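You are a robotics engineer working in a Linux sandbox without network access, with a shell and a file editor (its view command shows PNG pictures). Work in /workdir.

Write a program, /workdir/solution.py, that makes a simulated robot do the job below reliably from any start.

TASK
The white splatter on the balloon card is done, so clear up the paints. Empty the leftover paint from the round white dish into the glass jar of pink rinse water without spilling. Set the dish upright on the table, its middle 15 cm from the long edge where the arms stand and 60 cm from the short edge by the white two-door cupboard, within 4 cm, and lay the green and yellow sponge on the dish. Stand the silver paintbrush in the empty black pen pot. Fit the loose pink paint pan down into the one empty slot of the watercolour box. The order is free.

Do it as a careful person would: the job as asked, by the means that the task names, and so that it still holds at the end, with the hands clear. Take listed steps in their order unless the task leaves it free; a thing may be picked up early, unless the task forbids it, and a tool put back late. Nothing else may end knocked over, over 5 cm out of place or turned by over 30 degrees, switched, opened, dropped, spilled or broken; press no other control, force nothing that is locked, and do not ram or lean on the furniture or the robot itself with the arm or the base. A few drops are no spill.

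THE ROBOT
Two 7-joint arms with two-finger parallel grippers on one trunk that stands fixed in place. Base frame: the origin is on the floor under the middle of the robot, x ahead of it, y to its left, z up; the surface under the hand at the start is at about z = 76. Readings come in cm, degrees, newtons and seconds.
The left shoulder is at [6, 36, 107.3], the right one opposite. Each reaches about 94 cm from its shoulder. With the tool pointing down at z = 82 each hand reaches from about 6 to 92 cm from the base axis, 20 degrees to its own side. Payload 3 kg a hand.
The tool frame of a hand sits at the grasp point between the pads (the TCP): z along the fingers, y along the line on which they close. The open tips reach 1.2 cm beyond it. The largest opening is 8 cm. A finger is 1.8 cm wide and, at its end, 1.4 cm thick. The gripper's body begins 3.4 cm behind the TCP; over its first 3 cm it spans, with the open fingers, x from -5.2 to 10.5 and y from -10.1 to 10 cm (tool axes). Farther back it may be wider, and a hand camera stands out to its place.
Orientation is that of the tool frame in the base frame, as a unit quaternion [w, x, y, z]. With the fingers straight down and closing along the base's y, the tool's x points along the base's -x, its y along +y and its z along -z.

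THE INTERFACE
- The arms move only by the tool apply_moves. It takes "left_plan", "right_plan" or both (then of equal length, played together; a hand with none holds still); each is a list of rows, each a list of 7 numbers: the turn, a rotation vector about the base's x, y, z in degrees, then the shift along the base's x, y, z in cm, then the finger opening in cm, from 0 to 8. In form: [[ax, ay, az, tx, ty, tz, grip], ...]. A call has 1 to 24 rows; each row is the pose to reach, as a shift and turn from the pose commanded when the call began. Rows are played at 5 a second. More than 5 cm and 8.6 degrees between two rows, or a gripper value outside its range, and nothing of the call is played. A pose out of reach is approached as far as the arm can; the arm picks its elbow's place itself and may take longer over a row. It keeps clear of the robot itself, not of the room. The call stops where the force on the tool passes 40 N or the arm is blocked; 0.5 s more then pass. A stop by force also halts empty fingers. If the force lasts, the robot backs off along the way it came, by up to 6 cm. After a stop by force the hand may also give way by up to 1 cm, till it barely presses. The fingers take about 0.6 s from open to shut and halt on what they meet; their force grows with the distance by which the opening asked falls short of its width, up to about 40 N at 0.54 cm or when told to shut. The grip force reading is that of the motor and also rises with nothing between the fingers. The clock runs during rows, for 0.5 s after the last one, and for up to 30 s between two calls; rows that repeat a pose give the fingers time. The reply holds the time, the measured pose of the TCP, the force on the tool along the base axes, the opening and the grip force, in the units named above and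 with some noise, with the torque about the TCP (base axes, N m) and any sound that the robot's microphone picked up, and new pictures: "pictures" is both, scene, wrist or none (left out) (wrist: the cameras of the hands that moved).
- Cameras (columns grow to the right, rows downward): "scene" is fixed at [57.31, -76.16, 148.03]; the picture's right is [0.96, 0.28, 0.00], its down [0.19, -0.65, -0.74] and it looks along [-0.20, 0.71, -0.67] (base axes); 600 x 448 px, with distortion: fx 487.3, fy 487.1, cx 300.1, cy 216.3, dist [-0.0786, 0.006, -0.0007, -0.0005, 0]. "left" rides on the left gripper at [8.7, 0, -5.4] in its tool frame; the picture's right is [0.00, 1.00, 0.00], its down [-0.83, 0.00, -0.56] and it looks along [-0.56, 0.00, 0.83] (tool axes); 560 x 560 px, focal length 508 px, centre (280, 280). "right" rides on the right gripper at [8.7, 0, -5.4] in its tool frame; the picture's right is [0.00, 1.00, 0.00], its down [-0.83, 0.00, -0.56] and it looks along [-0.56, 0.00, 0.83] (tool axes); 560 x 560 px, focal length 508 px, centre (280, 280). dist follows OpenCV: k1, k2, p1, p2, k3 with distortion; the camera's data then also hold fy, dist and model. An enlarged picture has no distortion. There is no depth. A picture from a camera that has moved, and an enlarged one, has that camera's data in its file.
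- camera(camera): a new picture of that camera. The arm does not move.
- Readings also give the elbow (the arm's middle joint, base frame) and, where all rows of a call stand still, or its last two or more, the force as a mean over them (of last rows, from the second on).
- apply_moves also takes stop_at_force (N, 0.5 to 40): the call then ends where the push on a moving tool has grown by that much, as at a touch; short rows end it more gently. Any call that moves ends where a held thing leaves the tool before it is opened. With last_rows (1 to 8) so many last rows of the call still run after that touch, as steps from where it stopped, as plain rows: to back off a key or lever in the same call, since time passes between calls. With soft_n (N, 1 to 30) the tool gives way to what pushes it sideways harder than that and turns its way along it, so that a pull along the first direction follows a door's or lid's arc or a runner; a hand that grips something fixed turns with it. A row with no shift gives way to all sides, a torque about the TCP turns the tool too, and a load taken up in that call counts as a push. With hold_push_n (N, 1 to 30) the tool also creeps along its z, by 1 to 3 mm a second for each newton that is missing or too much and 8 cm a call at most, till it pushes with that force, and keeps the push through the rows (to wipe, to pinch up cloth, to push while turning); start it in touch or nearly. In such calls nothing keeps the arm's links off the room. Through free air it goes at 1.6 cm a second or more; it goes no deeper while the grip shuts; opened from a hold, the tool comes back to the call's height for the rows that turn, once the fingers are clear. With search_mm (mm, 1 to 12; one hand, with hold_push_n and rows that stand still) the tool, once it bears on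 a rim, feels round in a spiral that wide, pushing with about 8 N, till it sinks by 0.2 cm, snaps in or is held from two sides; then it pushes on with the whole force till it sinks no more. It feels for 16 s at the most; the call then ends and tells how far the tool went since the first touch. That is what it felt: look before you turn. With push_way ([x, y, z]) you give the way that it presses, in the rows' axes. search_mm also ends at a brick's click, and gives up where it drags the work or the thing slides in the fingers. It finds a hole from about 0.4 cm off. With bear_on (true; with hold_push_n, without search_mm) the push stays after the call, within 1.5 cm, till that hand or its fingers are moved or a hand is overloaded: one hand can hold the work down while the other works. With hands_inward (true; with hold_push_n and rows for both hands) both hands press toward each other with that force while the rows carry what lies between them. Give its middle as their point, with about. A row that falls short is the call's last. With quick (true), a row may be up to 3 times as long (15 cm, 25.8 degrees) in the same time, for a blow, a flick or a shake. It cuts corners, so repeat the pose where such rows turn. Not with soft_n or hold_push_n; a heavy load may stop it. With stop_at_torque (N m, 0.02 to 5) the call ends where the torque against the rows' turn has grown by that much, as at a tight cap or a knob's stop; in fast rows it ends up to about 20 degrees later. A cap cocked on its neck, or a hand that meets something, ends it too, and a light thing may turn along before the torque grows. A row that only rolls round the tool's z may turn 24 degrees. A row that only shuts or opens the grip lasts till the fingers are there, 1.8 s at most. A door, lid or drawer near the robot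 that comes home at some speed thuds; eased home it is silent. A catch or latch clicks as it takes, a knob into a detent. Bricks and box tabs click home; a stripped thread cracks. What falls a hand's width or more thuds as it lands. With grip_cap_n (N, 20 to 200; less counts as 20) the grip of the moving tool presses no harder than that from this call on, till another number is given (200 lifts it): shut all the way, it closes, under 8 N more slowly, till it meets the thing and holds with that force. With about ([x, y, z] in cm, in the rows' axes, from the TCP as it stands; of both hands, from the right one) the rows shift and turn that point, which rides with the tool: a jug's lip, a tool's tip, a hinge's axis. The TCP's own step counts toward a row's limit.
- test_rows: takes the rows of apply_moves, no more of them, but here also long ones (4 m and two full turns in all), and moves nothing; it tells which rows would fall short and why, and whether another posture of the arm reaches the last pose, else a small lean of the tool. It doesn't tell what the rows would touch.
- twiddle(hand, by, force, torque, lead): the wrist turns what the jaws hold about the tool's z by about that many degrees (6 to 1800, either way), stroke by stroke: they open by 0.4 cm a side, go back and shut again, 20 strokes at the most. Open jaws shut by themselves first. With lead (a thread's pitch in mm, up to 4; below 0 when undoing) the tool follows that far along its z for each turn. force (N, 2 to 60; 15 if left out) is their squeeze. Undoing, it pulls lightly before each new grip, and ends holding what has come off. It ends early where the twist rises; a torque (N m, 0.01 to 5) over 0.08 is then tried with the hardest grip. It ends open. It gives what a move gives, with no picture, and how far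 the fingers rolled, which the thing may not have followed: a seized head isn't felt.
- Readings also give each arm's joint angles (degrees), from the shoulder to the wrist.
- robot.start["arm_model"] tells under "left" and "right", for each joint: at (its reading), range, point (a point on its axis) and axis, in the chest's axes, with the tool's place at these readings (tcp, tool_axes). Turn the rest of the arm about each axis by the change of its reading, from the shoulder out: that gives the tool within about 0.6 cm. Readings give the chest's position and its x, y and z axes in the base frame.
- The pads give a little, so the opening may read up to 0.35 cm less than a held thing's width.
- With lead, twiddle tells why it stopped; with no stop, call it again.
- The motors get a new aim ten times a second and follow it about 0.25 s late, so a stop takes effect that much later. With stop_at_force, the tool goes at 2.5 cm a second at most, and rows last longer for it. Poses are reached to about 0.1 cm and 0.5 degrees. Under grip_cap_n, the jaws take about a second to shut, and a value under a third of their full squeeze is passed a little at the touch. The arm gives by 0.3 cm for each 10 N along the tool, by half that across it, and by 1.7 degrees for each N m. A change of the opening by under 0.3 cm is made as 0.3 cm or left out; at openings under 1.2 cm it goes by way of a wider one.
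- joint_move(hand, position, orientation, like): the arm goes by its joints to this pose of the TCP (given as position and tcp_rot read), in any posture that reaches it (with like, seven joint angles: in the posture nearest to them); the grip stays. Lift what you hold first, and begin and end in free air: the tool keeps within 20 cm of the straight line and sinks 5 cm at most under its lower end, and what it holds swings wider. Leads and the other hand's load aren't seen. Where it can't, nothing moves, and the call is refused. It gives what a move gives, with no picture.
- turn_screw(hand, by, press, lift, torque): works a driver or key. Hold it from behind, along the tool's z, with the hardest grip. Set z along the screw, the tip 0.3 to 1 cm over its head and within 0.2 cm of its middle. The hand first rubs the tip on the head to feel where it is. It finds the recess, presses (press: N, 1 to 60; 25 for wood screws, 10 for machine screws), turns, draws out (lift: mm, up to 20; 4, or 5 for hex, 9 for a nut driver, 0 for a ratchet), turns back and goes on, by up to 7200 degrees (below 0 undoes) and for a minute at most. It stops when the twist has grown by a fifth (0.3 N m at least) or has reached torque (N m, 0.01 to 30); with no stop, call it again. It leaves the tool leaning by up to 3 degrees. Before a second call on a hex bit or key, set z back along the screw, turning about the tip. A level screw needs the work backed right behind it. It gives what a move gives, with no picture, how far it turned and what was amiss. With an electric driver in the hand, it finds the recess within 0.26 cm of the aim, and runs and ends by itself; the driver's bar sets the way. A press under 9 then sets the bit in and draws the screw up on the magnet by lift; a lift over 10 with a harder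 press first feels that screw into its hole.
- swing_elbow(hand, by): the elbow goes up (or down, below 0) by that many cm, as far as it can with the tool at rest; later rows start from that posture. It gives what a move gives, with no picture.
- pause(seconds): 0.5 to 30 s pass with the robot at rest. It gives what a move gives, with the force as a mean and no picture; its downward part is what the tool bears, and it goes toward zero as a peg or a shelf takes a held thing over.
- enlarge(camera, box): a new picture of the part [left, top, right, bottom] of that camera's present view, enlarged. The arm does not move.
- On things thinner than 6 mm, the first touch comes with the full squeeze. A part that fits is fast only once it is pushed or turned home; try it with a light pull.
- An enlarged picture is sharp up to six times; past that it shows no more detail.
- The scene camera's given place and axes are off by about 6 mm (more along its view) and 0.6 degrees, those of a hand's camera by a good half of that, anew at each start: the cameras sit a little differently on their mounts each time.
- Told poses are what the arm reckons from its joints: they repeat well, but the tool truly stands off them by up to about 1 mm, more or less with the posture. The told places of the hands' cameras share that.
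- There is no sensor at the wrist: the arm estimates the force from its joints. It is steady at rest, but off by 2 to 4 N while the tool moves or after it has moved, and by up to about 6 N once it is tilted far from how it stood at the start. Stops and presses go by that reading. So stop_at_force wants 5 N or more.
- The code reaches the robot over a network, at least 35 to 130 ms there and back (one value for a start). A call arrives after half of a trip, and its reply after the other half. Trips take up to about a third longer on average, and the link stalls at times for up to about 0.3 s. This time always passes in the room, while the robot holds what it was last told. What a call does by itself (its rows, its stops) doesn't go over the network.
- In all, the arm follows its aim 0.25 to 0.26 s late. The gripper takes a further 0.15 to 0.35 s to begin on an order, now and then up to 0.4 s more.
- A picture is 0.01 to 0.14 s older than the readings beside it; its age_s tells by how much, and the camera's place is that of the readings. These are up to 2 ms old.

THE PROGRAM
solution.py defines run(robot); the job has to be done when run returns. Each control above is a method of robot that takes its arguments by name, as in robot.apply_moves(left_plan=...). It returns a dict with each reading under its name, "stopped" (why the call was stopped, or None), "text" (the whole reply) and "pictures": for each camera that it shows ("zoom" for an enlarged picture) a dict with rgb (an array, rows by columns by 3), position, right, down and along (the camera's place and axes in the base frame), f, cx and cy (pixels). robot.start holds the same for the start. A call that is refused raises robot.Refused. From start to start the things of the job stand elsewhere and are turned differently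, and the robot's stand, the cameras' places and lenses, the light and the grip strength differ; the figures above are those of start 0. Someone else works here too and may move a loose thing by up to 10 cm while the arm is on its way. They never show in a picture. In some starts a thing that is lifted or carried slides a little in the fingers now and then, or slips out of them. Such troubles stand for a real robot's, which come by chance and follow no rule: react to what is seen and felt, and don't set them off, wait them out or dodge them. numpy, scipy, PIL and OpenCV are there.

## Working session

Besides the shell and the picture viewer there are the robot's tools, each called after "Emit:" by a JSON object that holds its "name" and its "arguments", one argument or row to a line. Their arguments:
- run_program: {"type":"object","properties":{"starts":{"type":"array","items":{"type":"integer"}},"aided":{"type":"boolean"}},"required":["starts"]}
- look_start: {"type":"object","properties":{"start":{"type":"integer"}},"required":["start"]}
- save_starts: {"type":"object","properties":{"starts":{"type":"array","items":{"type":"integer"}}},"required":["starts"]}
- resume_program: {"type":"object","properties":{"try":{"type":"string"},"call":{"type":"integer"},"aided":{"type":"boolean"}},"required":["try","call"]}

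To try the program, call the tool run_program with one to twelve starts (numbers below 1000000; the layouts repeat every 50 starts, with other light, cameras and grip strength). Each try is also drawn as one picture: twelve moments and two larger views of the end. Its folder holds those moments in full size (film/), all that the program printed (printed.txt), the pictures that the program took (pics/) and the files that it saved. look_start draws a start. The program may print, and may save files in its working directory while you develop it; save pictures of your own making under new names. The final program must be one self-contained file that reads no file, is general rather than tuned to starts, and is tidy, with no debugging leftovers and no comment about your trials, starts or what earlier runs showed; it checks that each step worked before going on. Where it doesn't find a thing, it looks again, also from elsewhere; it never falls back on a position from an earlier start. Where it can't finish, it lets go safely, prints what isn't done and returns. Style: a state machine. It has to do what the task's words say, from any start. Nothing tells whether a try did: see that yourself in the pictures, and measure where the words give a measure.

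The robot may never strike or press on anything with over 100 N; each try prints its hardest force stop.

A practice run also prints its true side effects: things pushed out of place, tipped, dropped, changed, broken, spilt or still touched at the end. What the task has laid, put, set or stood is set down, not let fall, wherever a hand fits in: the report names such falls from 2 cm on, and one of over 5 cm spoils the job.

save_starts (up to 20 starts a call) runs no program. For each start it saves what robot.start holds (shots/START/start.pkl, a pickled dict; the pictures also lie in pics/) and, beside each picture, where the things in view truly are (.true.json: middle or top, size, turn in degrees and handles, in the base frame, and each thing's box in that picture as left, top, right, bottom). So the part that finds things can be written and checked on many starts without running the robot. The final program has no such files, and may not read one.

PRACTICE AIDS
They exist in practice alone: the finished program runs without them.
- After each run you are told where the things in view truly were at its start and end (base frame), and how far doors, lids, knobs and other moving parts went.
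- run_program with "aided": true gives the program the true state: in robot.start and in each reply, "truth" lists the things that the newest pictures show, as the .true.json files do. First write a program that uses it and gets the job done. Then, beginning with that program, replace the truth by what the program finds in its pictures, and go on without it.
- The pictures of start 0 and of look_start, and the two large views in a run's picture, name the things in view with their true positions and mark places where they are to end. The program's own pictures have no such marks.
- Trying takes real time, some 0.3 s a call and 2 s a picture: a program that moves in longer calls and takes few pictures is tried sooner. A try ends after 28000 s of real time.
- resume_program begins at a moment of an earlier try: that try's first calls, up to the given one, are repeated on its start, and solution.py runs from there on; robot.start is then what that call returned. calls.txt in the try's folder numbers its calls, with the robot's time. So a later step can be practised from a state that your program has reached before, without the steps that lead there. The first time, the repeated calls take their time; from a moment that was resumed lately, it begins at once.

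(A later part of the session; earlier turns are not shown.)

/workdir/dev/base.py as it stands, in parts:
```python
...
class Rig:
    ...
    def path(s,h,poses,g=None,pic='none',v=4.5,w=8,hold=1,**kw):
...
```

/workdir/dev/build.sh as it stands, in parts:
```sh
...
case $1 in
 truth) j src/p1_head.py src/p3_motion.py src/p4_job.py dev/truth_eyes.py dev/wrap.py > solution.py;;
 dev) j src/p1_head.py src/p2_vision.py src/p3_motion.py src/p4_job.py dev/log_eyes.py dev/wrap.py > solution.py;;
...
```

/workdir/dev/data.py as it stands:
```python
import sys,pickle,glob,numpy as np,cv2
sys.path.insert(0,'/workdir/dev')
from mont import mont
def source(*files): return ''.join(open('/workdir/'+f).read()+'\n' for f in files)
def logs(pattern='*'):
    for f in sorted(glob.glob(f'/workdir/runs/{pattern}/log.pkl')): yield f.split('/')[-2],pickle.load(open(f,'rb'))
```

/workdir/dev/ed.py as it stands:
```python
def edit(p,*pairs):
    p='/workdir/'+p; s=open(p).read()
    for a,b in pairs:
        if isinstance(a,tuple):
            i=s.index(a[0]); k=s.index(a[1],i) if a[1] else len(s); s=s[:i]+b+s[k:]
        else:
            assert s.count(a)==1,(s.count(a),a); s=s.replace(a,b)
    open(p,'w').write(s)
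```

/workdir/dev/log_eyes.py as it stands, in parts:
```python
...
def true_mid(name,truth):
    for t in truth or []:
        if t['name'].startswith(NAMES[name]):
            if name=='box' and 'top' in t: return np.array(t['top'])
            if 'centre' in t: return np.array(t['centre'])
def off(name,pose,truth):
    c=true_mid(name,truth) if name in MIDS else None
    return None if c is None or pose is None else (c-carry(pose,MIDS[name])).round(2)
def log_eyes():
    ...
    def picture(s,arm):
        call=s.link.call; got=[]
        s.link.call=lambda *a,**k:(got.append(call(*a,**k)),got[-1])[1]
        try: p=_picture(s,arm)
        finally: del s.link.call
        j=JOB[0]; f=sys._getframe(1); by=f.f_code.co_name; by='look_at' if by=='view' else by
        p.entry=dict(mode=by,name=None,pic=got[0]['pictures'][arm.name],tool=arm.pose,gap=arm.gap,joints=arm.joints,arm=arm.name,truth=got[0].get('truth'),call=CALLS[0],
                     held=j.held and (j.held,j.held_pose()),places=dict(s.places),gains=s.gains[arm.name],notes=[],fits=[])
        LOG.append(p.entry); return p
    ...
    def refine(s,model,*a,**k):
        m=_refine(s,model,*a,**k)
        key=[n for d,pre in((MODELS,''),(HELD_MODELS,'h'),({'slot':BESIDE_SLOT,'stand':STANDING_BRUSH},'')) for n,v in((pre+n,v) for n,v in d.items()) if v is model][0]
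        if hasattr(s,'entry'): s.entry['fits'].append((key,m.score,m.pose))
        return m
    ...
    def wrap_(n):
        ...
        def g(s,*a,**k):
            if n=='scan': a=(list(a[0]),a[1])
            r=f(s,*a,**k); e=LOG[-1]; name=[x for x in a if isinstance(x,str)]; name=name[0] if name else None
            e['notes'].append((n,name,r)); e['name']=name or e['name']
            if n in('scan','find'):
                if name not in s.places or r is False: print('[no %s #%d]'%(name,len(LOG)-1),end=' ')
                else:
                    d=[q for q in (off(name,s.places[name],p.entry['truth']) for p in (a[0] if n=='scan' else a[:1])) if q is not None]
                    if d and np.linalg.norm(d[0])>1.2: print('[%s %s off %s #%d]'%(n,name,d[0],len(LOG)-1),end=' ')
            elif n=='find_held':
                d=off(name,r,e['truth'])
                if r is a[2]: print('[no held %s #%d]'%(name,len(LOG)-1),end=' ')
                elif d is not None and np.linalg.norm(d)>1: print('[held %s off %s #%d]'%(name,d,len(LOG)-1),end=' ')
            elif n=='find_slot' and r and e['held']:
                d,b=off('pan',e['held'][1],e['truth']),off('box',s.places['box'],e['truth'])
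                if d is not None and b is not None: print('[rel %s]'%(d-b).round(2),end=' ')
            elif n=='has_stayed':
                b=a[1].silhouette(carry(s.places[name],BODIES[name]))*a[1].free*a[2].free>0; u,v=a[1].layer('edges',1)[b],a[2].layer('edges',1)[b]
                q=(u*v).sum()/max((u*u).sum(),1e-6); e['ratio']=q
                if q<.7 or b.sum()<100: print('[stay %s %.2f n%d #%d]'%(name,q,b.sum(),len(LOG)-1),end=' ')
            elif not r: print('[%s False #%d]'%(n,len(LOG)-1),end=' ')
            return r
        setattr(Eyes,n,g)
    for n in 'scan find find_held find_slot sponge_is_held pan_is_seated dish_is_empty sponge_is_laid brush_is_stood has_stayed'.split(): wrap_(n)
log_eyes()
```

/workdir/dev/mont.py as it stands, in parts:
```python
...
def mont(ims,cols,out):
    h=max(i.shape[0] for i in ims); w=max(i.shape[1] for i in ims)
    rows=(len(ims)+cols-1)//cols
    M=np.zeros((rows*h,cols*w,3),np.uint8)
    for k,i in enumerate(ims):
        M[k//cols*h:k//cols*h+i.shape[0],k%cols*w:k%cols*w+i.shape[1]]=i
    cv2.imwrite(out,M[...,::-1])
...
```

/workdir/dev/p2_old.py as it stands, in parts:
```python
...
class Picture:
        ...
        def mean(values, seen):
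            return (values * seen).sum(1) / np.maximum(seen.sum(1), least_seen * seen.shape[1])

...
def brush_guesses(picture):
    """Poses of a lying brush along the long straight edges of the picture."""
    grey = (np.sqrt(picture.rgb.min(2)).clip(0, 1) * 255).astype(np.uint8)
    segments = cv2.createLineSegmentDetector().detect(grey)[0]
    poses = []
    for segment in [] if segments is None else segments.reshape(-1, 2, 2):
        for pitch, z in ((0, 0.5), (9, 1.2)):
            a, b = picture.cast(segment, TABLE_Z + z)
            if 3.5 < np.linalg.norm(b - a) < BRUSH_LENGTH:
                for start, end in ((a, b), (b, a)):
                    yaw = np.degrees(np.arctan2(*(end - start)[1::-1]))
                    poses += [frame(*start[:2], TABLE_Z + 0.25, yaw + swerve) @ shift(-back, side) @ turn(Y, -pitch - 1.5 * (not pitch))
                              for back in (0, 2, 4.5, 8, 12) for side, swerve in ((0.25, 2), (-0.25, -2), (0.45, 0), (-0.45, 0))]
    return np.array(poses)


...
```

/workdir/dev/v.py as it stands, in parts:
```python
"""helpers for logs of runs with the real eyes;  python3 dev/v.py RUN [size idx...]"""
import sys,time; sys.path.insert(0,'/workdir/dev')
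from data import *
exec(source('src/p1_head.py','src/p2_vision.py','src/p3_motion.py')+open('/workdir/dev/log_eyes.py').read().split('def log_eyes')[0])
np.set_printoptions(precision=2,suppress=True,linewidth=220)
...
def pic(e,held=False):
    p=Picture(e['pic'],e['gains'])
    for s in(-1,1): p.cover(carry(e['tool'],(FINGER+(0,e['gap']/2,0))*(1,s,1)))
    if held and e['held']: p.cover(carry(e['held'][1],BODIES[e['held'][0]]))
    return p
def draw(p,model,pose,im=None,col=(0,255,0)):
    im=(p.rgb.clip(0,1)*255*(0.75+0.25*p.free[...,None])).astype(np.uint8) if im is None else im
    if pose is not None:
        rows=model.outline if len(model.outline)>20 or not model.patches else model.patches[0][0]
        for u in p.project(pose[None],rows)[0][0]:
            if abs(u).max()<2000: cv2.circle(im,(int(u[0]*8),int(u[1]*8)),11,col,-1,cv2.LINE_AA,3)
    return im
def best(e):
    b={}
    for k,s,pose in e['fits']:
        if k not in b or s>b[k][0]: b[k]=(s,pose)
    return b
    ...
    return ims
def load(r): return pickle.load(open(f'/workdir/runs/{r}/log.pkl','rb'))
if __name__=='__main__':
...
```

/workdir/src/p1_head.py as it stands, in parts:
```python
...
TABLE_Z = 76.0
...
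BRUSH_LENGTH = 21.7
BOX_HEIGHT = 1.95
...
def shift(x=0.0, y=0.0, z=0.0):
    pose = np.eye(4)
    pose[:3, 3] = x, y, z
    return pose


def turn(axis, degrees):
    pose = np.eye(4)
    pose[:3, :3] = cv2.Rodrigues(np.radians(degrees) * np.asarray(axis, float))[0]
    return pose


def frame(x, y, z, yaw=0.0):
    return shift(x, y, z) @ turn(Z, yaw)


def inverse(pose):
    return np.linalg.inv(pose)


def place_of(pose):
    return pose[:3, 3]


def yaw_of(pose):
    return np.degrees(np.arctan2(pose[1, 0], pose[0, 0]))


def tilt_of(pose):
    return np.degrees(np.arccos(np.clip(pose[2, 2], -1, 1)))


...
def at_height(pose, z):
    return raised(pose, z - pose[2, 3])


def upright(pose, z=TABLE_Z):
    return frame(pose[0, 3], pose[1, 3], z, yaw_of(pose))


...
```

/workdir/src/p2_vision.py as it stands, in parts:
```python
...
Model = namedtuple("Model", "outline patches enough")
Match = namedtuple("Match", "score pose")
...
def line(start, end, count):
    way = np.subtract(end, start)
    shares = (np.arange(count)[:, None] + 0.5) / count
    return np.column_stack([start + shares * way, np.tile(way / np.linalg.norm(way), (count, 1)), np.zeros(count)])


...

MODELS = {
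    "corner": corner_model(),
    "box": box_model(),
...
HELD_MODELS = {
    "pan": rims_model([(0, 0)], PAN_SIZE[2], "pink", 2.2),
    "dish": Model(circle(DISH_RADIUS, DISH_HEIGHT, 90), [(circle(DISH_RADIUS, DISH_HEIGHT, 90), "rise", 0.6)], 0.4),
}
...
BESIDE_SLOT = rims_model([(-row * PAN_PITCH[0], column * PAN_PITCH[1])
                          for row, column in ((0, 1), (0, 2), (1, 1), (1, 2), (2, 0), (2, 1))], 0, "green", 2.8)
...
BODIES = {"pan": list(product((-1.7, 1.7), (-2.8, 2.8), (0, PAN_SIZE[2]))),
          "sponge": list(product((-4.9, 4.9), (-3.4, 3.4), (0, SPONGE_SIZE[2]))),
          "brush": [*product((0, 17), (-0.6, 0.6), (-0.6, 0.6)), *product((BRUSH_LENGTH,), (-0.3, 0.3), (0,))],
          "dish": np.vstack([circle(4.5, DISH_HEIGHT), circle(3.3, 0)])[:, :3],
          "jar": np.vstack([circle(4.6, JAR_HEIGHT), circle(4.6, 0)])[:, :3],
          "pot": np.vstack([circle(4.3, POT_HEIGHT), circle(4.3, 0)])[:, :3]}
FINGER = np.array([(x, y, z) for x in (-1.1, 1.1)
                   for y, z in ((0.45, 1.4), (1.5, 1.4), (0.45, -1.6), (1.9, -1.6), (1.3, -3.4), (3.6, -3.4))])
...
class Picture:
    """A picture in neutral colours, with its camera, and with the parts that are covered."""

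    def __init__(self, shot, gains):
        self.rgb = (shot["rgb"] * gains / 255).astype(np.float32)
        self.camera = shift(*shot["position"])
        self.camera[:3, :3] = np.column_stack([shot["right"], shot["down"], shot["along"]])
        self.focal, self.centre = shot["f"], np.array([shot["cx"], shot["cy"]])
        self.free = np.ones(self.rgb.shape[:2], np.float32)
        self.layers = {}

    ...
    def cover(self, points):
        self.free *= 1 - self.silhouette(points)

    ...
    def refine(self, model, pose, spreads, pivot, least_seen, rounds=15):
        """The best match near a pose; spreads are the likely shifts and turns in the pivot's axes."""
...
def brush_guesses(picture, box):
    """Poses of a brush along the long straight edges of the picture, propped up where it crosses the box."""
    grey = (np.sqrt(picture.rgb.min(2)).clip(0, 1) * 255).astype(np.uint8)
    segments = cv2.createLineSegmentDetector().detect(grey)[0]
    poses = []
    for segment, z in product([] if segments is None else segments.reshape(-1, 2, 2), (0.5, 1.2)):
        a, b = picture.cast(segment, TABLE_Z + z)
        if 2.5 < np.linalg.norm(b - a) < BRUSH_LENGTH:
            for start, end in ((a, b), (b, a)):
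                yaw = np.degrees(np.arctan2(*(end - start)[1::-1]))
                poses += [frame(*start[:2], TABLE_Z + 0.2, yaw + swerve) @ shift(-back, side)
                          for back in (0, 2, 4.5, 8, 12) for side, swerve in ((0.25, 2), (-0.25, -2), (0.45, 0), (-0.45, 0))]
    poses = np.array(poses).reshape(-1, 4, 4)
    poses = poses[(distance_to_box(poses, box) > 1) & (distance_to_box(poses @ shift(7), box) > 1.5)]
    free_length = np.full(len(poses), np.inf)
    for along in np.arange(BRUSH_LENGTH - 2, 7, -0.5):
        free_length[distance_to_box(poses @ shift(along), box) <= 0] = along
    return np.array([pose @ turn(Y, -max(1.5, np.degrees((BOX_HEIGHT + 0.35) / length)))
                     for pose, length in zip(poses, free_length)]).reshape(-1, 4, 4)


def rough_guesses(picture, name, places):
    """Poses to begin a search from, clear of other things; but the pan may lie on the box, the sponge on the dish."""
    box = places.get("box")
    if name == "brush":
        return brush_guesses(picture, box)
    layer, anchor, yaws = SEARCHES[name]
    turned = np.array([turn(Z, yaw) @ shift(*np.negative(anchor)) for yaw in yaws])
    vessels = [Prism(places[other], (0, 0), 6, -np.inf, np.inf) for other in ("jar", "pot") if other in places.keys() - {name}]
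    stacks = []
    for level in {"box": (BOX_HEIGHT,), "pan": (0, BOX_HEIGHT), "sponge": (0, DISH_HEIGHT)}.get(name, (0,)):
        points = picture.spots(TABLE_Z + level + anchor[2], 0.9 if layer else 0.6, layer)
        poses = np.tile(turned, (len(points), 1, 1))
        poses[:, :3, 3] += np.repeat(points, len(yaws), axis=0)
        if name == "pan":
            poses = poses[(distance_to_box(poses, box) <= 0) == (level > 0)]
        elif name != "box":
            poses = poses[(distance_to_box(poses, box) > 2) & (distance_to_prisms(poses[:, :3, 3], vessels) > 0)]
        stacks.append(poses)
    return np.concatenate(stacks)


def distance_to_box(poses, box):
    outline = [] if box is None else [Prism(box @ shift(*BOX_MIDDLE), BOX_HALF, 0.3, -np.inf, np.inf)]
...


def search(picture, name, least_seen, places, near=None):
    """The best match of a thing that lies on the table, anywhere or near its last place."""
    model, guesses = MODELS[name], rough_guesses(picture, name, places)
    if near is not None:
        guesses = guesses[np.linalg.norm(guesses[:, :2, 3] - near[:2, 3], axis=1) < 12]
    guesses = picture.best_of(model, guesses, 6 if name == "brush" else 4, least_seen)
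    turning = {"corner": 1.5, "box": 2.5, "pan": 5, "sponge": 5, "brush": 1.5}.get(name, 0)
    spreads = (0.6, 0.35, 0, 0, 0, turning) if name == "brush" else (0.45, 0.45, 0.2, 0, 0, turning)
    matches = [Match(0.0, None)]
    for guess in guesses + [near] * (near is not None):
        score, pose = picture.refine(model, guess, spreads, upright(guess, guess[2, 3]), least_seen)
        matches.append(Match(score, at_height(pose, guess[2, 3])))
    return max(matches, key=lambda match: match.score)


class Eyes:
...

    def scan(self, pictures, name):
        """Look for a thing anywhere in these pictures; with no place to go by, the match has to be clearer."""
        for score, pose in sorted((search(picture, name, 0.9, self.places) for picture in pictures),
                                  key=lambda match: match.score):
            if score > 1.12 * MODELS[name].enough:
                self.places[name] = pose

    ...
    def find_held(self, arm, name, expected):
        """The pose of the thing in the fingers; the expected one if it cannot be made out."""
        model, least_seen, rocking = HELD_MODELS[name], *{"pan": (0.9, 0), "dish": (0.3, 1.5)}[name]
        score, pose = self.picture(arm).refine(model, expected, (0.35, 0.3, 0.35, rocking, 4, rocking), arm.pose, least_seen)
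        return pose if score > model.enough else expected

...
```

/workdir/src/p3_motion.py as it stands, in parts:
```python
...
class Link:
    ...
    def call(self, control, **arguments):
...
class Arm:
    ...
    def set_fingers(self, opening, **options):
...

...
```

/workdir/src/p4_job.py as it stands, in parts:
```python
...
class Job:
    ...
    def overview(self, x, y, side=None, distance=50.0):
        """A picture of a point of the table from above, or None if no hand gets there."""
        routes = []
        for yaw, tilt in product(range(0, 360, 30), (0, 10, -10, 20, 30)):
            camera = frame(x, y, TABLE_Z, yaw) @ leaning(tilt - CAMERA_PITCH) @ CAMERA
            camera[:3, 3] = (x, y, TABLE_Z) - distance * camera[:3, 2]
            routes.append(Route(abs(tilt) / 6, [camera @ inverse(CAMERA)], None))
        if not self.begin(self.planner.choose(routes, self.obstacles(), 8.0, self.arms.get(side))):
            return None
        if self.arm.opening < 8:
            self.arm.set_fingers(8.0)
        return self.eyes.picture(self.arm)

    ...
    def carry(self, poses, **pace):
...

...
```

View /workdir/view/a.png

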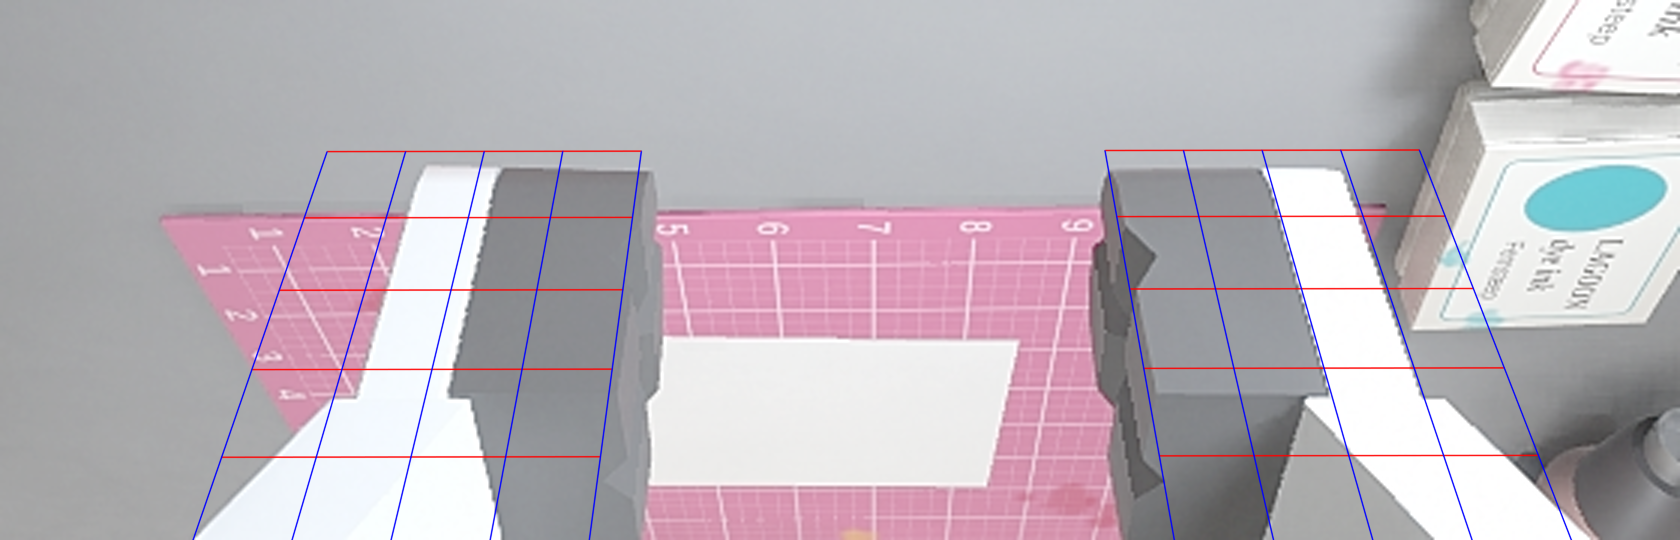

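```bash
cd /workdir && export OMP_NUM_THREADS=1 OPENBLAS_NUM_THREADS=1 && cat > dev/t1.py <<'E'
from v import *
def fingers_model(gap):
    def both(start,end,count):
        a,b=np.add(start,(0,gap/2,0)),np.add(end,(0,gap/2,0))
        return np.vstack([line(a,b,count),line(b*(1,-1,1),a*(1,-1,1),count)])
    seam=np.vstack([both((.9,.93,-.65),(.9,.93,.8),12),both((0,.83,-.67),(.9,.83,-.67),4)])
    rim=np.vstack([both((.9,.1,.88),(.9,1.35,.88),12),both((.9,.15,-.67),(.9,.9,-.67),6),both((.9,1.42,-.65),(.9,1.42,.8),6)])
    return Model(np.vstack([seam,rim]),[(seam,'rise',SG*0.6)],1)
SG=1
ims=[]
for r,L in logs('0[12][90]*'):
    d=[]
    for i,e in enumerate(L):
        if e['mode']=='find_held' and e['held'][0]=='pan' and best(e)['hpan'][0]>2.6:
            o=off('pan',best(e)['hpan'][1],e['truth'])
            if o is not None: d.append(pic(e).camera[:3,:3].T@o); arm=e['arm']
    E=np.median(d,0); out=[]
    for i in [i for i,e in enumerate(L) if e['arm']==arm and (e['mode']=='look_at' and not e['held'] and e['gap']<7)][:4]+[7]:
        e=L[i]; p=Picture(e['pic'],e['gains']); m=fingers_model(e['gap'])
        pivot=p.camera.copy(); pivot[:3,3]=place_of(e['tool'])
        s,pose=p.refine(m,e['tool'],(.3,.3,.5,0,0,0),pivot,.6)
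        out.append('%.2f %s'%(s,p.camera[:3,:3].T@(place_of(e['tool'])-place_of(pose))-E))
        if len(out)==1: ims.append(draw(p,m,pose)[360:])
    print(r,E,'|',' '.join(out))
mont(ims,3,'/workdir/view/a.png')
E
python3 dev/t1.py
```

```text
019_start11 [ 0.35 -0.18  0.58] | 0.52 [-0.06  0.44  1.13]
019_start3 [-0.19 -0.25 -0.13] | 0.53 [ 1.17 -0.42  0.62] 0.50 [ 0.82 -0.25 -1.  ] 0.54 [0.51 0.09 0.03] 0.52 [ 0.54  0.08 -0.  ] 0.28 [1.52 0.32 0.81]
019_start5 [-0.13 -0.26 -0.31] | 0.54 [0.49 0.07 0.03] 0.51 [0.46 0.03 0.05] 0.48 [0.05 0.45 1.2 ]
019_start9 [ 0.36 -0.12  0.15] | 0.62 [-0.83 -0.23 -0.95] 0.49 [-0.84 -0.29 -0.83] 0.73 [-0.11  0.33  1.1 ]
020_start0 [ 0.32 -0.08  1.06] | 0.64 [-0.79 -0.38 -0.88] 0.51 [-0.77 -0.37 -0.83] 0.59 [-0.78 -0.27 -1.  ] 0.51 [-0.78 -0.4  -0.82] 0.51 [-0.51 -0.08 -0.01]
020_start1 [ 0.18  0.39 -0.28] | 0.26 [-1.11 -0.18 -0.39] 0.30 [-1.13 -0.18 -0.41] 0.52 [-0.01  0.27  1.13]
020_start11 [ 0.3  -0.17  0.59] | 0.46 [0.02 0.4  1.12]
020_start2 [-0.05 -0.27  0.32] | 0.72 [0.09 0.44 1.15]
020_start4 [-0.15 -0.03  0.02] | 0.50 [0.44 0.01 0.04] 0.52 [0.4  0.   0.06] 0.62 [-0.07  0.33  1.14]
020_start6 [-0.03  0.14  0.11] | 0.56 [-0.77 -0.25 -1.04] 0.55 [ 0.48  0.04 -0.07] 0.53 [0.   0.46 1.13]
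020_start7 [-0.48  0.12  0.01] | 0.44 [0.51 0.01 0.11] 0.57 [ 0.9  -0.53 -1.54] 0.59 [ 1.06 -0.59 -1.47] 0.57 [ 0.98 -0.44 -1.51] 0.26 [ 0.8  -0.18 -0.48]
020_start8 [-0.09 -0.04 -0.08] | 0.49 [0.44 0.01 0.11] 0.50 [0.41 0.03 0.1 ] 0.38 [-0.46  0.11  0.12]
```

View /workdir/view/a.png

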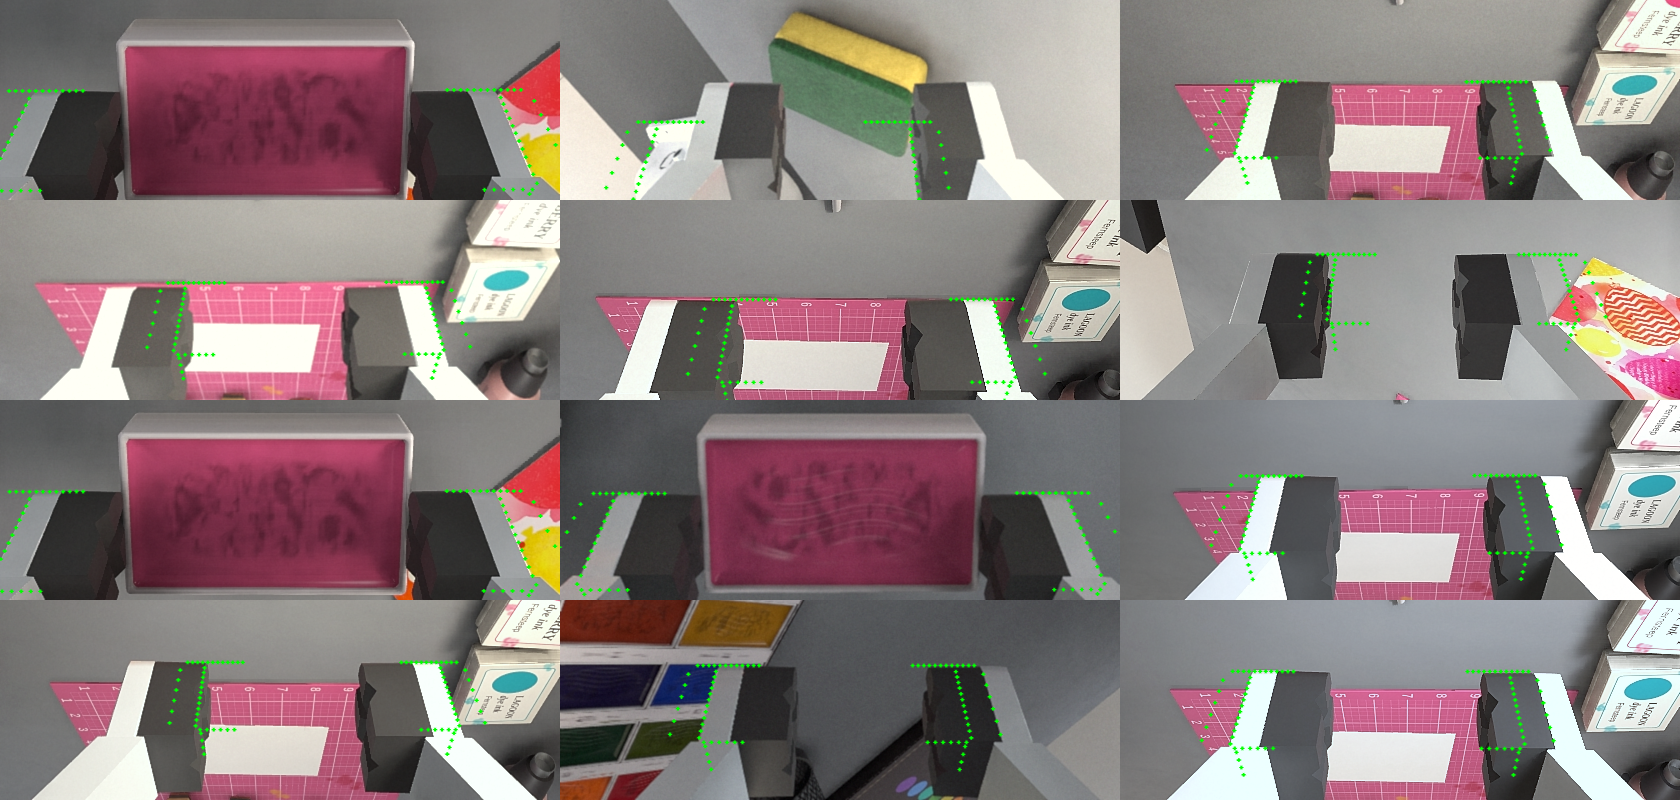

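```bash
cd /workdir && export OMP_NUM_THREADS=1 OPENBLAS_NUM_THREADS=1 && sed -i 's/^SG=1/SG=-1/' dev/t1.py && python3 dev/t1.py
```

```text
019_start11 [ 0.35 -0.18  0.58] | 1.08 [-0.02  0.07  0.02]
019_start3 [-0.19 -0.25 -0.13] | 1.13 [ 0.02  0.09 -0.  ] 1.13 [0.04 0.09 0.01] 1.17 [ 0.01  0.09 -0.01] 1.17 [ 0.04  0.09 -0.03] 1.04 [ 0.06  0.09 -0.01]
019_start5 [-0.13 -0.26 -0.31] | 1.17 [0.   0.09 0.01] 1.15 [-0.02  0.03  0.01] 1.09 [ 0.05  0.07 -0.02]
019_start9 [ 0.36 -0.12  0.15] | 1.24 [-0.06  0.04  0.03] 1.18 [-0.08  0.01  0.04] 1.21 [-0.07 -0.04 -0.04]
020_start0 [ 0.32 -0.08  1.06] | 1.20 [-0.05 -0.06  0.01] 1.15 [-0.03 -0.05  0.04] 1.19 [-0.04 -0.04  0.02] 1.14 [-0.04 -0.08  0.06] 1.08 [-0.03 -0.07 -0.02]
020_start1 [ 0.18  0.39 -0.28] | 1.03 [ 0.01 -0.08 -0.09] 1.02 [-0.01 -0.04 -0.11] 1.12 [ 0.01 -0.03 -0.07]
020_start11 [ 0.3  -0.17  0.59] | 1.08 [ 0.05  0.03 -0.01]
020_start2 [-0.05 -0.27  0.32] | 1.15 [0.08 0.06 0.02]
020_start4 [-0.15 -0.03  0.02] | 1.16 [-0.05  0.    0.01] 1.15 [-0.09  0.    0.03] 1.12 [-0.1  -0.02 -0.01]
020_start6 [-0.03  0.14  0.11] | 1.17 [ 0.03  0.03 -0.07] 1.17 [-0.01  0.04 -0.1 ] 1.10 [-0.01  0.15 -0.03]
020_start7 [-0.48  0.12  0.01] | 1.12 [ 0.01 -0.01  0.03] 1.13 [-0.    0.01  0.03] 1.19 [0.1  0.05 0.08] 1.16 [0.08 0.02 0.04] 1.08 [0.05 0.   0.07]
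020_start8 [-0.09 -0.04 -0.08] | 1.15 [-0.04  0.01  0.1 ] 1.15 [-0.07  0.03  0.09] 1.03 [0.02 0.12 0.12]
```

View /workdir/view/a.png

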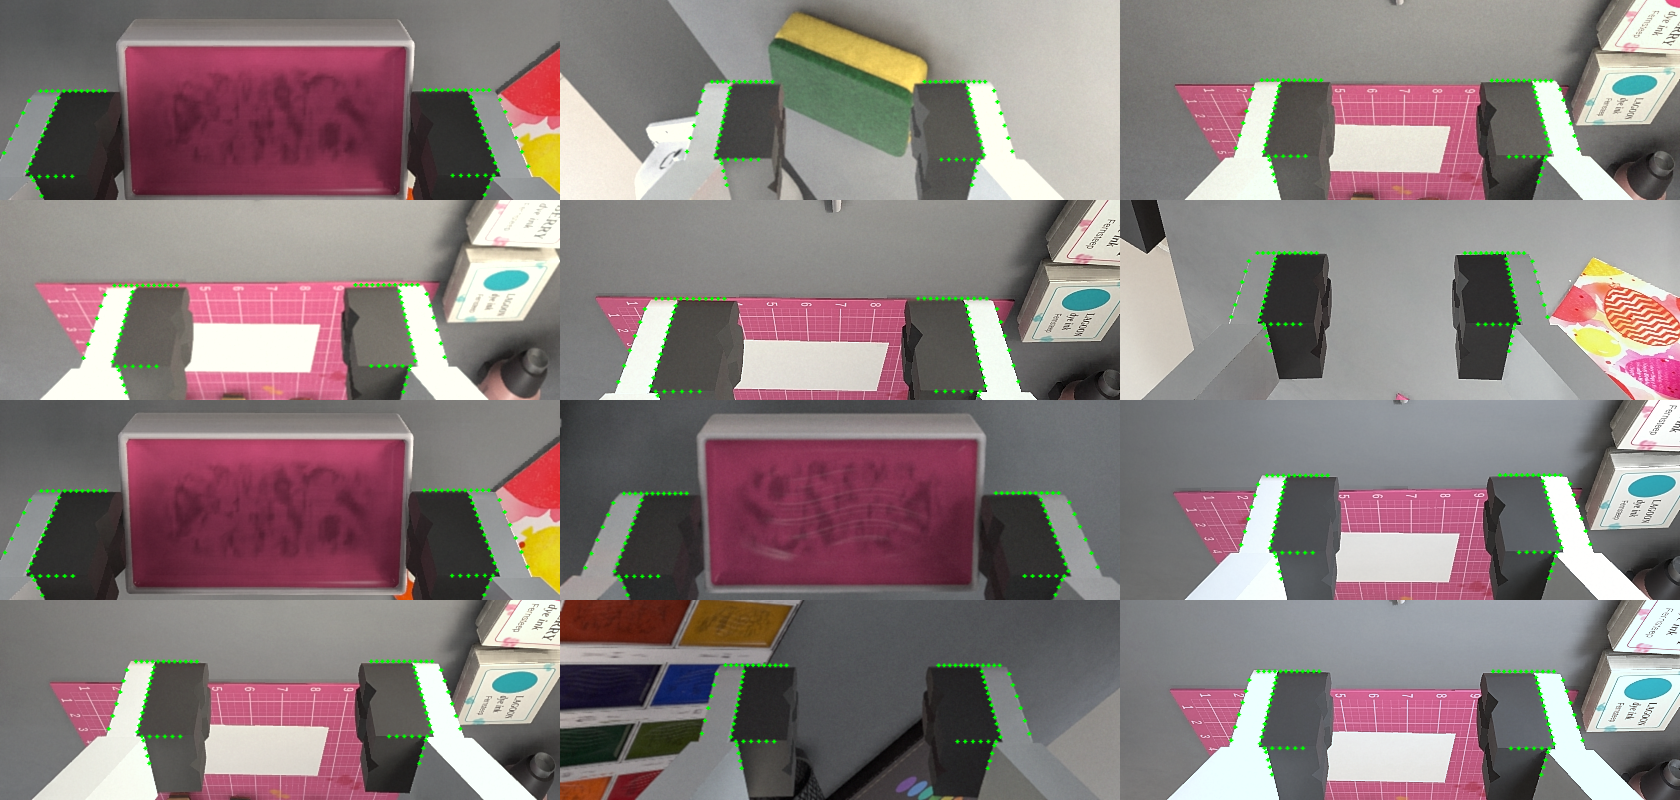

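```bash
cd /workdir && export OMP_NUM_THREADS=1 OPENBLAS_NUM_THREADS=1 && cat > /tmp/e.py <<'E'
import sys; sys.path.insert(0,'/workdir/dev')
from ed import edit
edit('src/p2_vision.py',
('''MODELS = {
    "corner"''','''def fingers_model(gap):
    """The fingers' camera side, with the seam between the dark pad and the bright metal."""
    def both(start, end, count):
        start, end = np.add([start, end], (0, gap / 2, 0))
        return np.vstack([line(start, end, count), line(end * (1, -1, 1), start * (1, -1, 1), count)])
    seam = np.vstack([both((0.9, 0.93, -0.65), (0.9, 0.93, 0.8), 12), both((0, 0.83, -0.67), (0.9, 0.83, -0.67), 4)])
    return Model(np.vstack([seam, both((0.9, 0.1, 0.88), (0.9, 1.35, 0.88), 12), both((0.9, 0.15, -0.67), (0.9, 0.9, -0.67), 6),
                            both((0.9, 1.42, -0.65), (0.9, 1.42, 0.8), 6)]), [(seam, "rise", -0.6)], 0.85)


MODELS = {
    "corner"'''),
('''    def __init__(self, shot, gains):
''','''    def __init__(self, shot, gains, mount):
'''),
('''shot["along"]])
''','''shot["along"]])
        self.camera = self.camera @ mount
'''),
(('    poses = poses[(distance_to_box(poses, box) > 1)','def rough_guesses'),'''    return resting(poses[(distance_to_box(poses, box) > 1) & (distance_to_box(poses @ shift(7), box) > 1.5)], box, 1.2)


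def resting(brushes, box, margin):
    """Brushes with the same ends and headings, propped up where they come within the margin of the box."""
    flat = np.array([upright(pose, TABLE_Z + 0.2) for pose in brushes]).reshape(-1, 4, 4)
    free_length = np.full(len(flat), np.inf)
    for along in np.arange(BRUSH_LENGTH - 2, 7, -0.25):
        free_length[distance_to_box(flat @ shift(along), box) < margin] = along + 1.5 * margin
    return np.array([pose @ turn(Y, -max(1.5, np.degrees((BOX_HEIGHT + 0.3) / length)))
                     for pose, length in zip(flat, free_length)]).reshape(-1, 4, 4)


'''),
('picture, propped up where it crosses the box."""','picture."""'),
('frame(*start[:2], TABLE_Z + 0.2, yaw + swerve)','frame(*start, yaw + swerve)'),
(('    matches = [Match(0.0, None)]','    def scan'),'''
    def refined(guess):
        score, pose = picture.refine(model, guess, spreads, upright(guess, guess[2, 3]), least_seen)
        return Match(score, at_height(pose, guess[2, 3]))

    best = max(map(refined, guesses + [near] * (near is not None)), key=lambda match: match.score, default=Match(0.0, None))
    return refined(resting([best.pose], places.get("box"), 0.25)[0]) if name == "brush" and best.score else best


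class Eyes:
    """Finds and checks things with the hands' cameras, and keeps their places up to date."""

    def __init__(self, link, places):
        self.link, self.places, self.gains, self.mounts = link, places, {}, {}

    def picture(self, arm):
        shot = self.link.call("camera", camera=arm.name)["pictures"][arm.name]
        if arm.name not in self.gains:
            colours = shot["rgb"][::4, ::4].reshape(-1, 3) + 1.0
            greys = colours[(colours.min(1) > 0.72 * colours.max(1)) & (np.abs(colours.mean(1) - 140) < 95)]
            self.gains[arm.name] = 1 / np.median(greys / greys.mean(1, keepdims=True), axis=0)
        picture = Picture(shot, self.gains[arm.name], self.mounts.get(arm.name, shift()))
        for side in (-1, 1):
            picture.cover(carry(arm.pose, (FINGER + (0, arm.gap / 2, 0)) * (1, side, 1)))
        return picture

    def calibrate(self, arm):
        """Measure how the camera sits on its mount, from where it sees the half-open fingers."""
        picture, model = self.picture(arm), fingers_model(arm.gap)
        picture.free[:] = 1
        pivot = shift(*place_of(arm.pose) - place_of(picture.camera)) @ picture.camera
        score, seen = max((picture.refine(model, pivot @ shift(z=depth) @ inverse(pivot) @ arm.pose, (0.3, 0.3, 0.4, 0, 0, 0),
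                                          pivot, 0.9) for depth in (-0.7, 0, 0.7)), key=lambda match: match.score)
        if score > model.enough:
            self.mounts[arm.name] = shift(*-place_of(inverse(pivot) @ seen))

'''),
('(0.45, 0.45, 0.2, 0, 0, turning)','(0.45, 0.45, 0.15, 0, 0, turning)'),
('"pan": (0.9, 0)','"pan": (0.7, 0)'),
)
edit('src/p4_job.py',
('''        if self.arm.opening < 8:
            self.arm.set_fingers(8.0)
''','''        if self.arm.name not in self.eyes.mounts:
            self.arm.set_fingers(3.5)
            self.eyes.calibrate(self.arm)
        if self.arm.opening < 8:
            self.arm.set_fingers(8.0)
'''))
edit('dev/log_eyes.py',
("gains=s.gains[arm.name],","gains=s.gains[arm.name],mount=s.mounts.get(arm.name,shift()),"),
(" if v is model][0]"," if v is model]; key=key[0] if key else 'fingers'"),
("            elif n=='has_stayed':","""            elif n=='calibrate': print('[cam %.2f %s]'%(max(f[1] for f in e['fits']),s.mounts[a[0].name][:3,3].round(1) if a[0].name in s.mounts else None),end=' ')
            elif n=='has_stayed':"""),
("for n in 'scan find","for n in 'calibrate scan find"),
("if d and np.linalg.norm(d[0])>1.2:","if d and np.linalg.norm(d[0])>(1.2 if n=='scan' else .8):"),
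("np.linalg.norm(d)>1:","np.linalg.norm(d)>.5:"))
edit('dev/v.py',
("Picture(e['pic'],e['gains'])","Picture(e['pic'],e['gains'],e.get('mount',shift()))"),
("{'slot':BESIDE_SLOT,","{'fingers':fingers_model(3.5),'slot':BESIDE_SLOT,"),
("def load(r): return pickle.load(open(f'/workdir/runs/{r}/log.pkl','rb'))",'''class FakeArm:
    def __init__(s,e): s.e=e; s.name=e['arm']; s.pose=e['tool']; s.gap=e['gap']
class FakeEyes(Eyes):
    def picture(s,arm): return pic(arm.e)
def calibrated(L):
    if 'mount' not in L[0]:
        ey=FakeEyes(None,{})
        for e in L:
            if e['arm'] not in ey.mounts and (2<e['gap']<5.5): ey.calibrate(FakeArm(e))
        for e in L: e['mount']=ey.mounts.get(e['arm'],shift())
    return L
def load(r): return pickle.load(open(f'/workdir/runs/{r}/log.pkl','rb'))'''))
E
python3 /tmp/e.py && cat > dev/t1.py <<'E'
from v import *
for r,L in list(logs('020*')):
    calibrated(L); out=[]
    for i,e in enumerate(L[:146]):
        if 'brush' in best(e) and true_mid('brush',e['truth']) is not None and len(out)<7:
            near=None if e['mode']=='overview' else e['places']['brush']
            if 'box' not in e['places']: e['places']=L[5]['places']
            m=search(pic(e),'brush',.9 if near is None else .6,{**e['places']},near)
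            if m.score>1.3: out.append('%s %.2f p%.1f %s'%(e['mode'][0],m.score,tilt_of(m.pose),off('brush',m.pose,e['truth'])))
    print(r,L[7]['mount'][:3,3],' | '.join(out))
L=calibrated(load('020_start0')); ey=FakeEyes(None,{}); grip=None
for i,e in enumerate(L[:106]):
    if e['mode']=='find_held':
        exp=e['held'][1] if grip is None or i in(31,56,85) else e['tool']@inverse(grip)
        m=pic(e).refine(HELD_MODELS['pan'],exp,(.35,.3,.35,0,4,0),e['tool'],.7); grip=inverse(m.pose)@e['tool']; print(i,'hpan %.2f'%m.score,off('pan',m.pose,e['truth']),end=' ')
    if 'slot' in best(e):
        p=pic(e); p.cover(carry(e['tool']@inverse(grip),BODIES['pan'])); close=L[i-1]['mode']=='find_held'
        s0=slot if close else at_height(e['places']['box'],77.95)
        m=p.refine(BESIDE_SLOT,s0,(.08,.08,0,0,0,0) if close else (.4,.4,.3,0,0,1),s0,.04); slot=m.pose; print('slot %.2f'%m.score,off('box',m.pose,e['truth']))
    if i>42 and i<84: continue
E
python3 dev/t1.py | cut -c1-330 | awk 'NR<=8 || NR%3==0'
```

```text
020_start0 [ 0.29 -0.15  1.04] o 1.31 p1.5 [ 13.91 -62.13   1.21] | o 1.90 p7.8 [-0.02 -0.37  0.  ] | l 1.74 p7.7 [0.08 0.25 0.03] | l 1.43 p7.3 [0.04 0.44 0.09] | l 1.75 p7.8 [0.08 0.28 0.  ] | l 1.42 p7.4 [0.04 0.45 0.07] | l 1.75 p7.7 [0.08 0.32 0.03]
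020_start1 [ 0.19  0.35 -0.35] o 1.31 p1.5 [  6.17 -55.08   1.21] | o 1.90 p7.9 [-0.    0.19 -0.02] | l 1.73 p7.8 [-0.03  0.19  0.  ] | l 1.61 p7.7 [-0.01  0.69  0.03]
020_start11 [ 0.36 -0.13  0.59] o 1.35 p1.5 [ 13.93 -71.38   1.21] | o 1.33 p14.6 [ 12.6  -26.07  -1.29] | o 1.33 p1.5 [  3.13 -55.49   1.21] | o 1.91 p7.7 [-0.02 -0.11  0.03] | l 1.74 p7.9 [ 0.11 -0.39 -0.02] | l 1.59 p7.8 [0.1  0.06 0.  ]
020_start2 [ 0.03 -0.21  0.34] o 1.38 p17.0 [ 12.01 -25.31  -1.73] | o 1.32 p1.5 [  6.94 -55.24   1.21] | o 1.49 p7.9 [-0.79 -0.74 -0.02] | o 1.84 p8.0 [ 0.34 -0.42 -0.04] | l 1.79 p7.9 [-0.03  0.22 -0.02] | l 1.64 p7.8 [-0.01  0.29  0.  ]
020_start4 [-0.26 -0.05  0.  ] o 1.93 p8.1 [-0.04 -0.53 -0.07] | l 1.73 p8.0 [ 0.08  0.14 -0.04] | l 1.55 p7.9 [ 0.05  0.22 -0.02] | l 2.15 p1.5 [-0.15 -0.08  0.01] | l 1.94 p1.5 [-0.69 -0.56  0.01]
020_start6 [-0.04  0.29  0.09] o 1.45 p9.2 [-0.29 -2.53 -0.26] | o 1.89 p8.3 [ 0.16 -0.67 -0.09] | l 1.80 p7.8 [0.1  0.29 0.  ] | l 1.60 p7.5 [0.05 0.76 0.05]
020_start7 [-0.44  0.12  0.08] o 1.50 p11.4 [-0.03 -3.66 -0.68] | o 1.92 p8.4 [-0.23  0.07 -0.12] | l 1.78 p8.1 [ 0.05  0.14 -0.07] | l 1.67 p8.1 [ 0.06  0.27 -0.07]
020_start8 [-0.07  0.09  0.03] o 1.39 p1.5 [  7.83 -55.41   1.21] | o 1.88 p8.0 [-0.08 -0.37 -0.04] | l 1.72 p7.9 [-0.09  0.2  -0.02] | l 1.59 p7.7 [-0.07  0.56  0.03] | o 1.97 p7.9 [-0.14 -0.4  -0.02] | l 1.62 p7.7 [0.   0.17 0.03] | l 1.45 p7.5 [0.04 0.82 0.05]
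7 hpan 3.25 [-0.05  0.07  0.  ] 8 hpan 3.31 [-0.04 -0.07 -0.08] slot 3.70 [ 0.07 -0.06  0.  ]
16 hpan 3.03 [ 0.06 -0.07 -0.02] slot 2.52 [ 0.09 -0.1  -0.  ]
23 hpan 3.31 [-0.   -0.03 -0.06] slot 3.65 [ 0.05 -0.05 -0.02]
35 hpan 2.84 [-0.   -0.04 -0.06] slot 2.61 [ 0.1  -0.14 -0.03]
42 hpan 3.01 [-0.09 -0.1  -0.02] slot 3.66 [ 0.04 -0.06 -0.01]
50 hpan 2.88 [ 0.01 -0.02 -0.04] slot 2.24 [ 0.09 -0.11 -0.02]
66 hpan 3.30 [-0.04 -0.08 -0.1 ] slot 3.65 [ 0.05 -0.04 -0.02]
74 hpan 3.16 [ 0.02 -0.07 -0.06] slot 2.63 [ 0.07 -0.14 -0.06]
81 hpan 3.10 [-0.15 -0.03 -0.05] 85 hpan 2.91 [-0.12  0.   -0.02] 86 hpan 3.02 [-0.05 -0.1  -0.04] slot 3.59 [ 0.04 -0.06  0.01]
94 hpan 3.18 [-0.03 -0.09 -0.04] slot 3.07 [ 0.12 -0.13 -0.01]
101 hpan 3.32 [-0.01 -0.05  0.  ] slot 3.55 [ 0.04 -0.06 -0.  ]
```

```bash
cd /workdir && export OMP_NUM_THREADS=1 OPENBLAS_NUM_THREADS=1 && cat > dev/t1.py <<'E'
from v import *
R=turn(Z,-30)[:3,:3]; ims=[]
for r,L in list(logs('0[12][90]*')):
    calibrated(L); grip=None; n=0
    for i,e in enumerate(L[:45]):
        if e['mode']=='find_held' and e['held'][0]=='pan':
            fresh=L[i-1]['held'] is None
            exp=e['held'][1] if fresh else e['tool']@inverse(grip)
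            m=pic(e).refine(HELD_MODELS['pan'],exp,(.35,.3,.35,0,4,0),e['tool'],.7); grip=inverse(m.pose)@e['tool']; hp=m; op=off('pan',m.pose,e['truth'])
        if 'slot' in best(e) and e['held']:
            p=pic(e); p.cover(carry(e['tool']@inverse(grip),BODIES['pan'])); close=L[i-1]['mode']=='find_held'
            s0=slot if close else at_height(e['places']['box'],77.95)
            m=p.refine(BESIDE_SLOT,s0,(.08,.08,0,0,0,0) if close else (.4,.4,.3,0,0,1),s0,.04)
            if not close: slot=m.pose; op0=op; t0=tilt_of(hp.pose); s1=m.score; ob0=off('box',slot,e['truth'])
            else:
                ob=off('box',m.pose,e['truth']); n+=1
                if n<3: print(r,i,'scores %.2f %.2f %.2f'%(hp.score,s1,m.score),'pan',R@op0,R@op,'tilt %.1f %.1f'%(t0,tilt_of(hp.pose)),'slot',R@ob0,R@ob,'yaw %.1f'%yaw_of(slot))
                if r=='020_start6': ims.append(draw(p,HELD_MODELS['pan'],hp.pose,draw(p,BESIDE_SLOT,m.pose)))
mont(ims,2,'/workdir/view/a.png')
E
python3 dev/t1.py
```

```text
019_start3 12 scores 3.06 3.65 3.54 pan [ 0.08  0.07 -0.04] [ 0.08  0.14 -0.03] tilt 0.6 0.6 slot [0.17 0.07 0.02] [0.19 0.1  0.02] yaw 29.7
019_start5 12 scores 2.99 3.66 3.39 pan [0.12 0.07 0.02] [-0.03  0.01  0.03] tilt 0.7 2.6 slot [0.12 0.03 0.05] [ 0.12 -0.01  0.05] yaw 29.8
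019_start5 18 scores 2.97 3.19 3.38 pan [ 0.08  0.12 -0.08] [ 0.05  0.05 -0.03] tilt 3.2 3.1 slot [ 0.05 -0.01  0.  ] [0.09 0.08 0.  ] yaw 29.8
019_start9 12 scores 2.96 3.63 3.19 pan [-0.06 -0.02 -0.01] [-0.06 -0.1  -0.03] tilt 1.4 2.0 slot [ 0.02 -0.13  0.  ] [ 0.01 -0.09  0.  ] yaw 29.7
019_start9 18 scores 2.97 3.37 3.14 pan [-0.08 -0.06  0.02] [-0.07 -0.08 -0.03] tilt 3.6 2.8 slot [-0.03 -0.15  0.  ] [ 0.02 -0.11  0.  ] yaw 30.1
020_start0 12 scores 3.02 3.70 2.59 pan [-0.07 -0.04 -0.08] [-0.   -0.04 -0.09] tilt 5.1 3.2 slot [ 0.03 -0.09  0.  ] [ 0.02 -0.15  0.  ] yaw 29.7
020_start0 17 scores 3.03 3.66 2.52 pan [-0.03  0.01 -0.09] [ 0.02 -0.09 -0.02] tilt 3.4 2.6 slot [ 0.   -0.06  0.  ] [ 0.03 -0.13  0.  ] yaw 29.7
020_start1 16 scores 2.92 3.52 3.45 pan [-0.01  0.   -0.09] [-0.09  0.11 -0.05] tilt 0.9 2.7 slot [ 0.    0.08 -0.04] [ 0.03  0.02 -0.04] yaw 29.5
020_start11 12 scores 3.04 3.66 2.95 pan [-0.01  0.05 -0.08] [0.09 0.06 0.  ] tilt 2.4 0.3 slot [ 0.09  0.05 -0.01] [ 0.12  0.08 -0.01] yaw 29.5
020_start2 12 scores 3.12 3.63 3.37 pan [0.08 0.12 0.04] [0.05 0.1  0.01] tilt 0.7 2.3 slot [0.17 0.07 0.08] [ 0.14 -0.01  0.08] yaw 29.7
020_start4 12 scores 3.06 3.56 3.69 pan [-0.05 -0.11 -0.05] [-0.05 -0.1   0.01] tilt 0.3 0.4 slot [ 0.04 -0.11 -0.02] [ 0.04 -0.11 -0.02] yaw 29.5
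020_start6 12 scores 3.01 3.50 3.46 pan [ 0.15 -0.   -0.02] [ 0.14 -0.05 -0.03] tilt 2.0 1.7 slot [ 0.17 -0.05  0.  ] [ 0.16 -0.26  0.  ] yaw 29.3
020_start6 18 scores 2.98 3.10 3.38 pan [ 0.15 -0.05 -0.03] [ 0.12 -0.01 -0.04] tilt 0.9 0.4 slot [ 0.02 -0.11  0.04] [ 0.03 -0.29  0.04] yaw 29.2
020_start7 12 scores 3.08 3.61 3.66 pan [0.01 0.06 0.11] [-0.04  0.05  0.03] tilt 2.4 0.3 slot [-0.04  0.14  0.11] [-0.02  0.1   0.11] yaw 29.5
020_start8 12 scores 2.46 3.58 3.52 pan [0.09 0.03 0.04] [-0.04  0.05  0.03] tilt 2.1 3.2 slot [0.13 0.1  0.03] [ 0.1  -0.02  0.03] yaw 29.1
```

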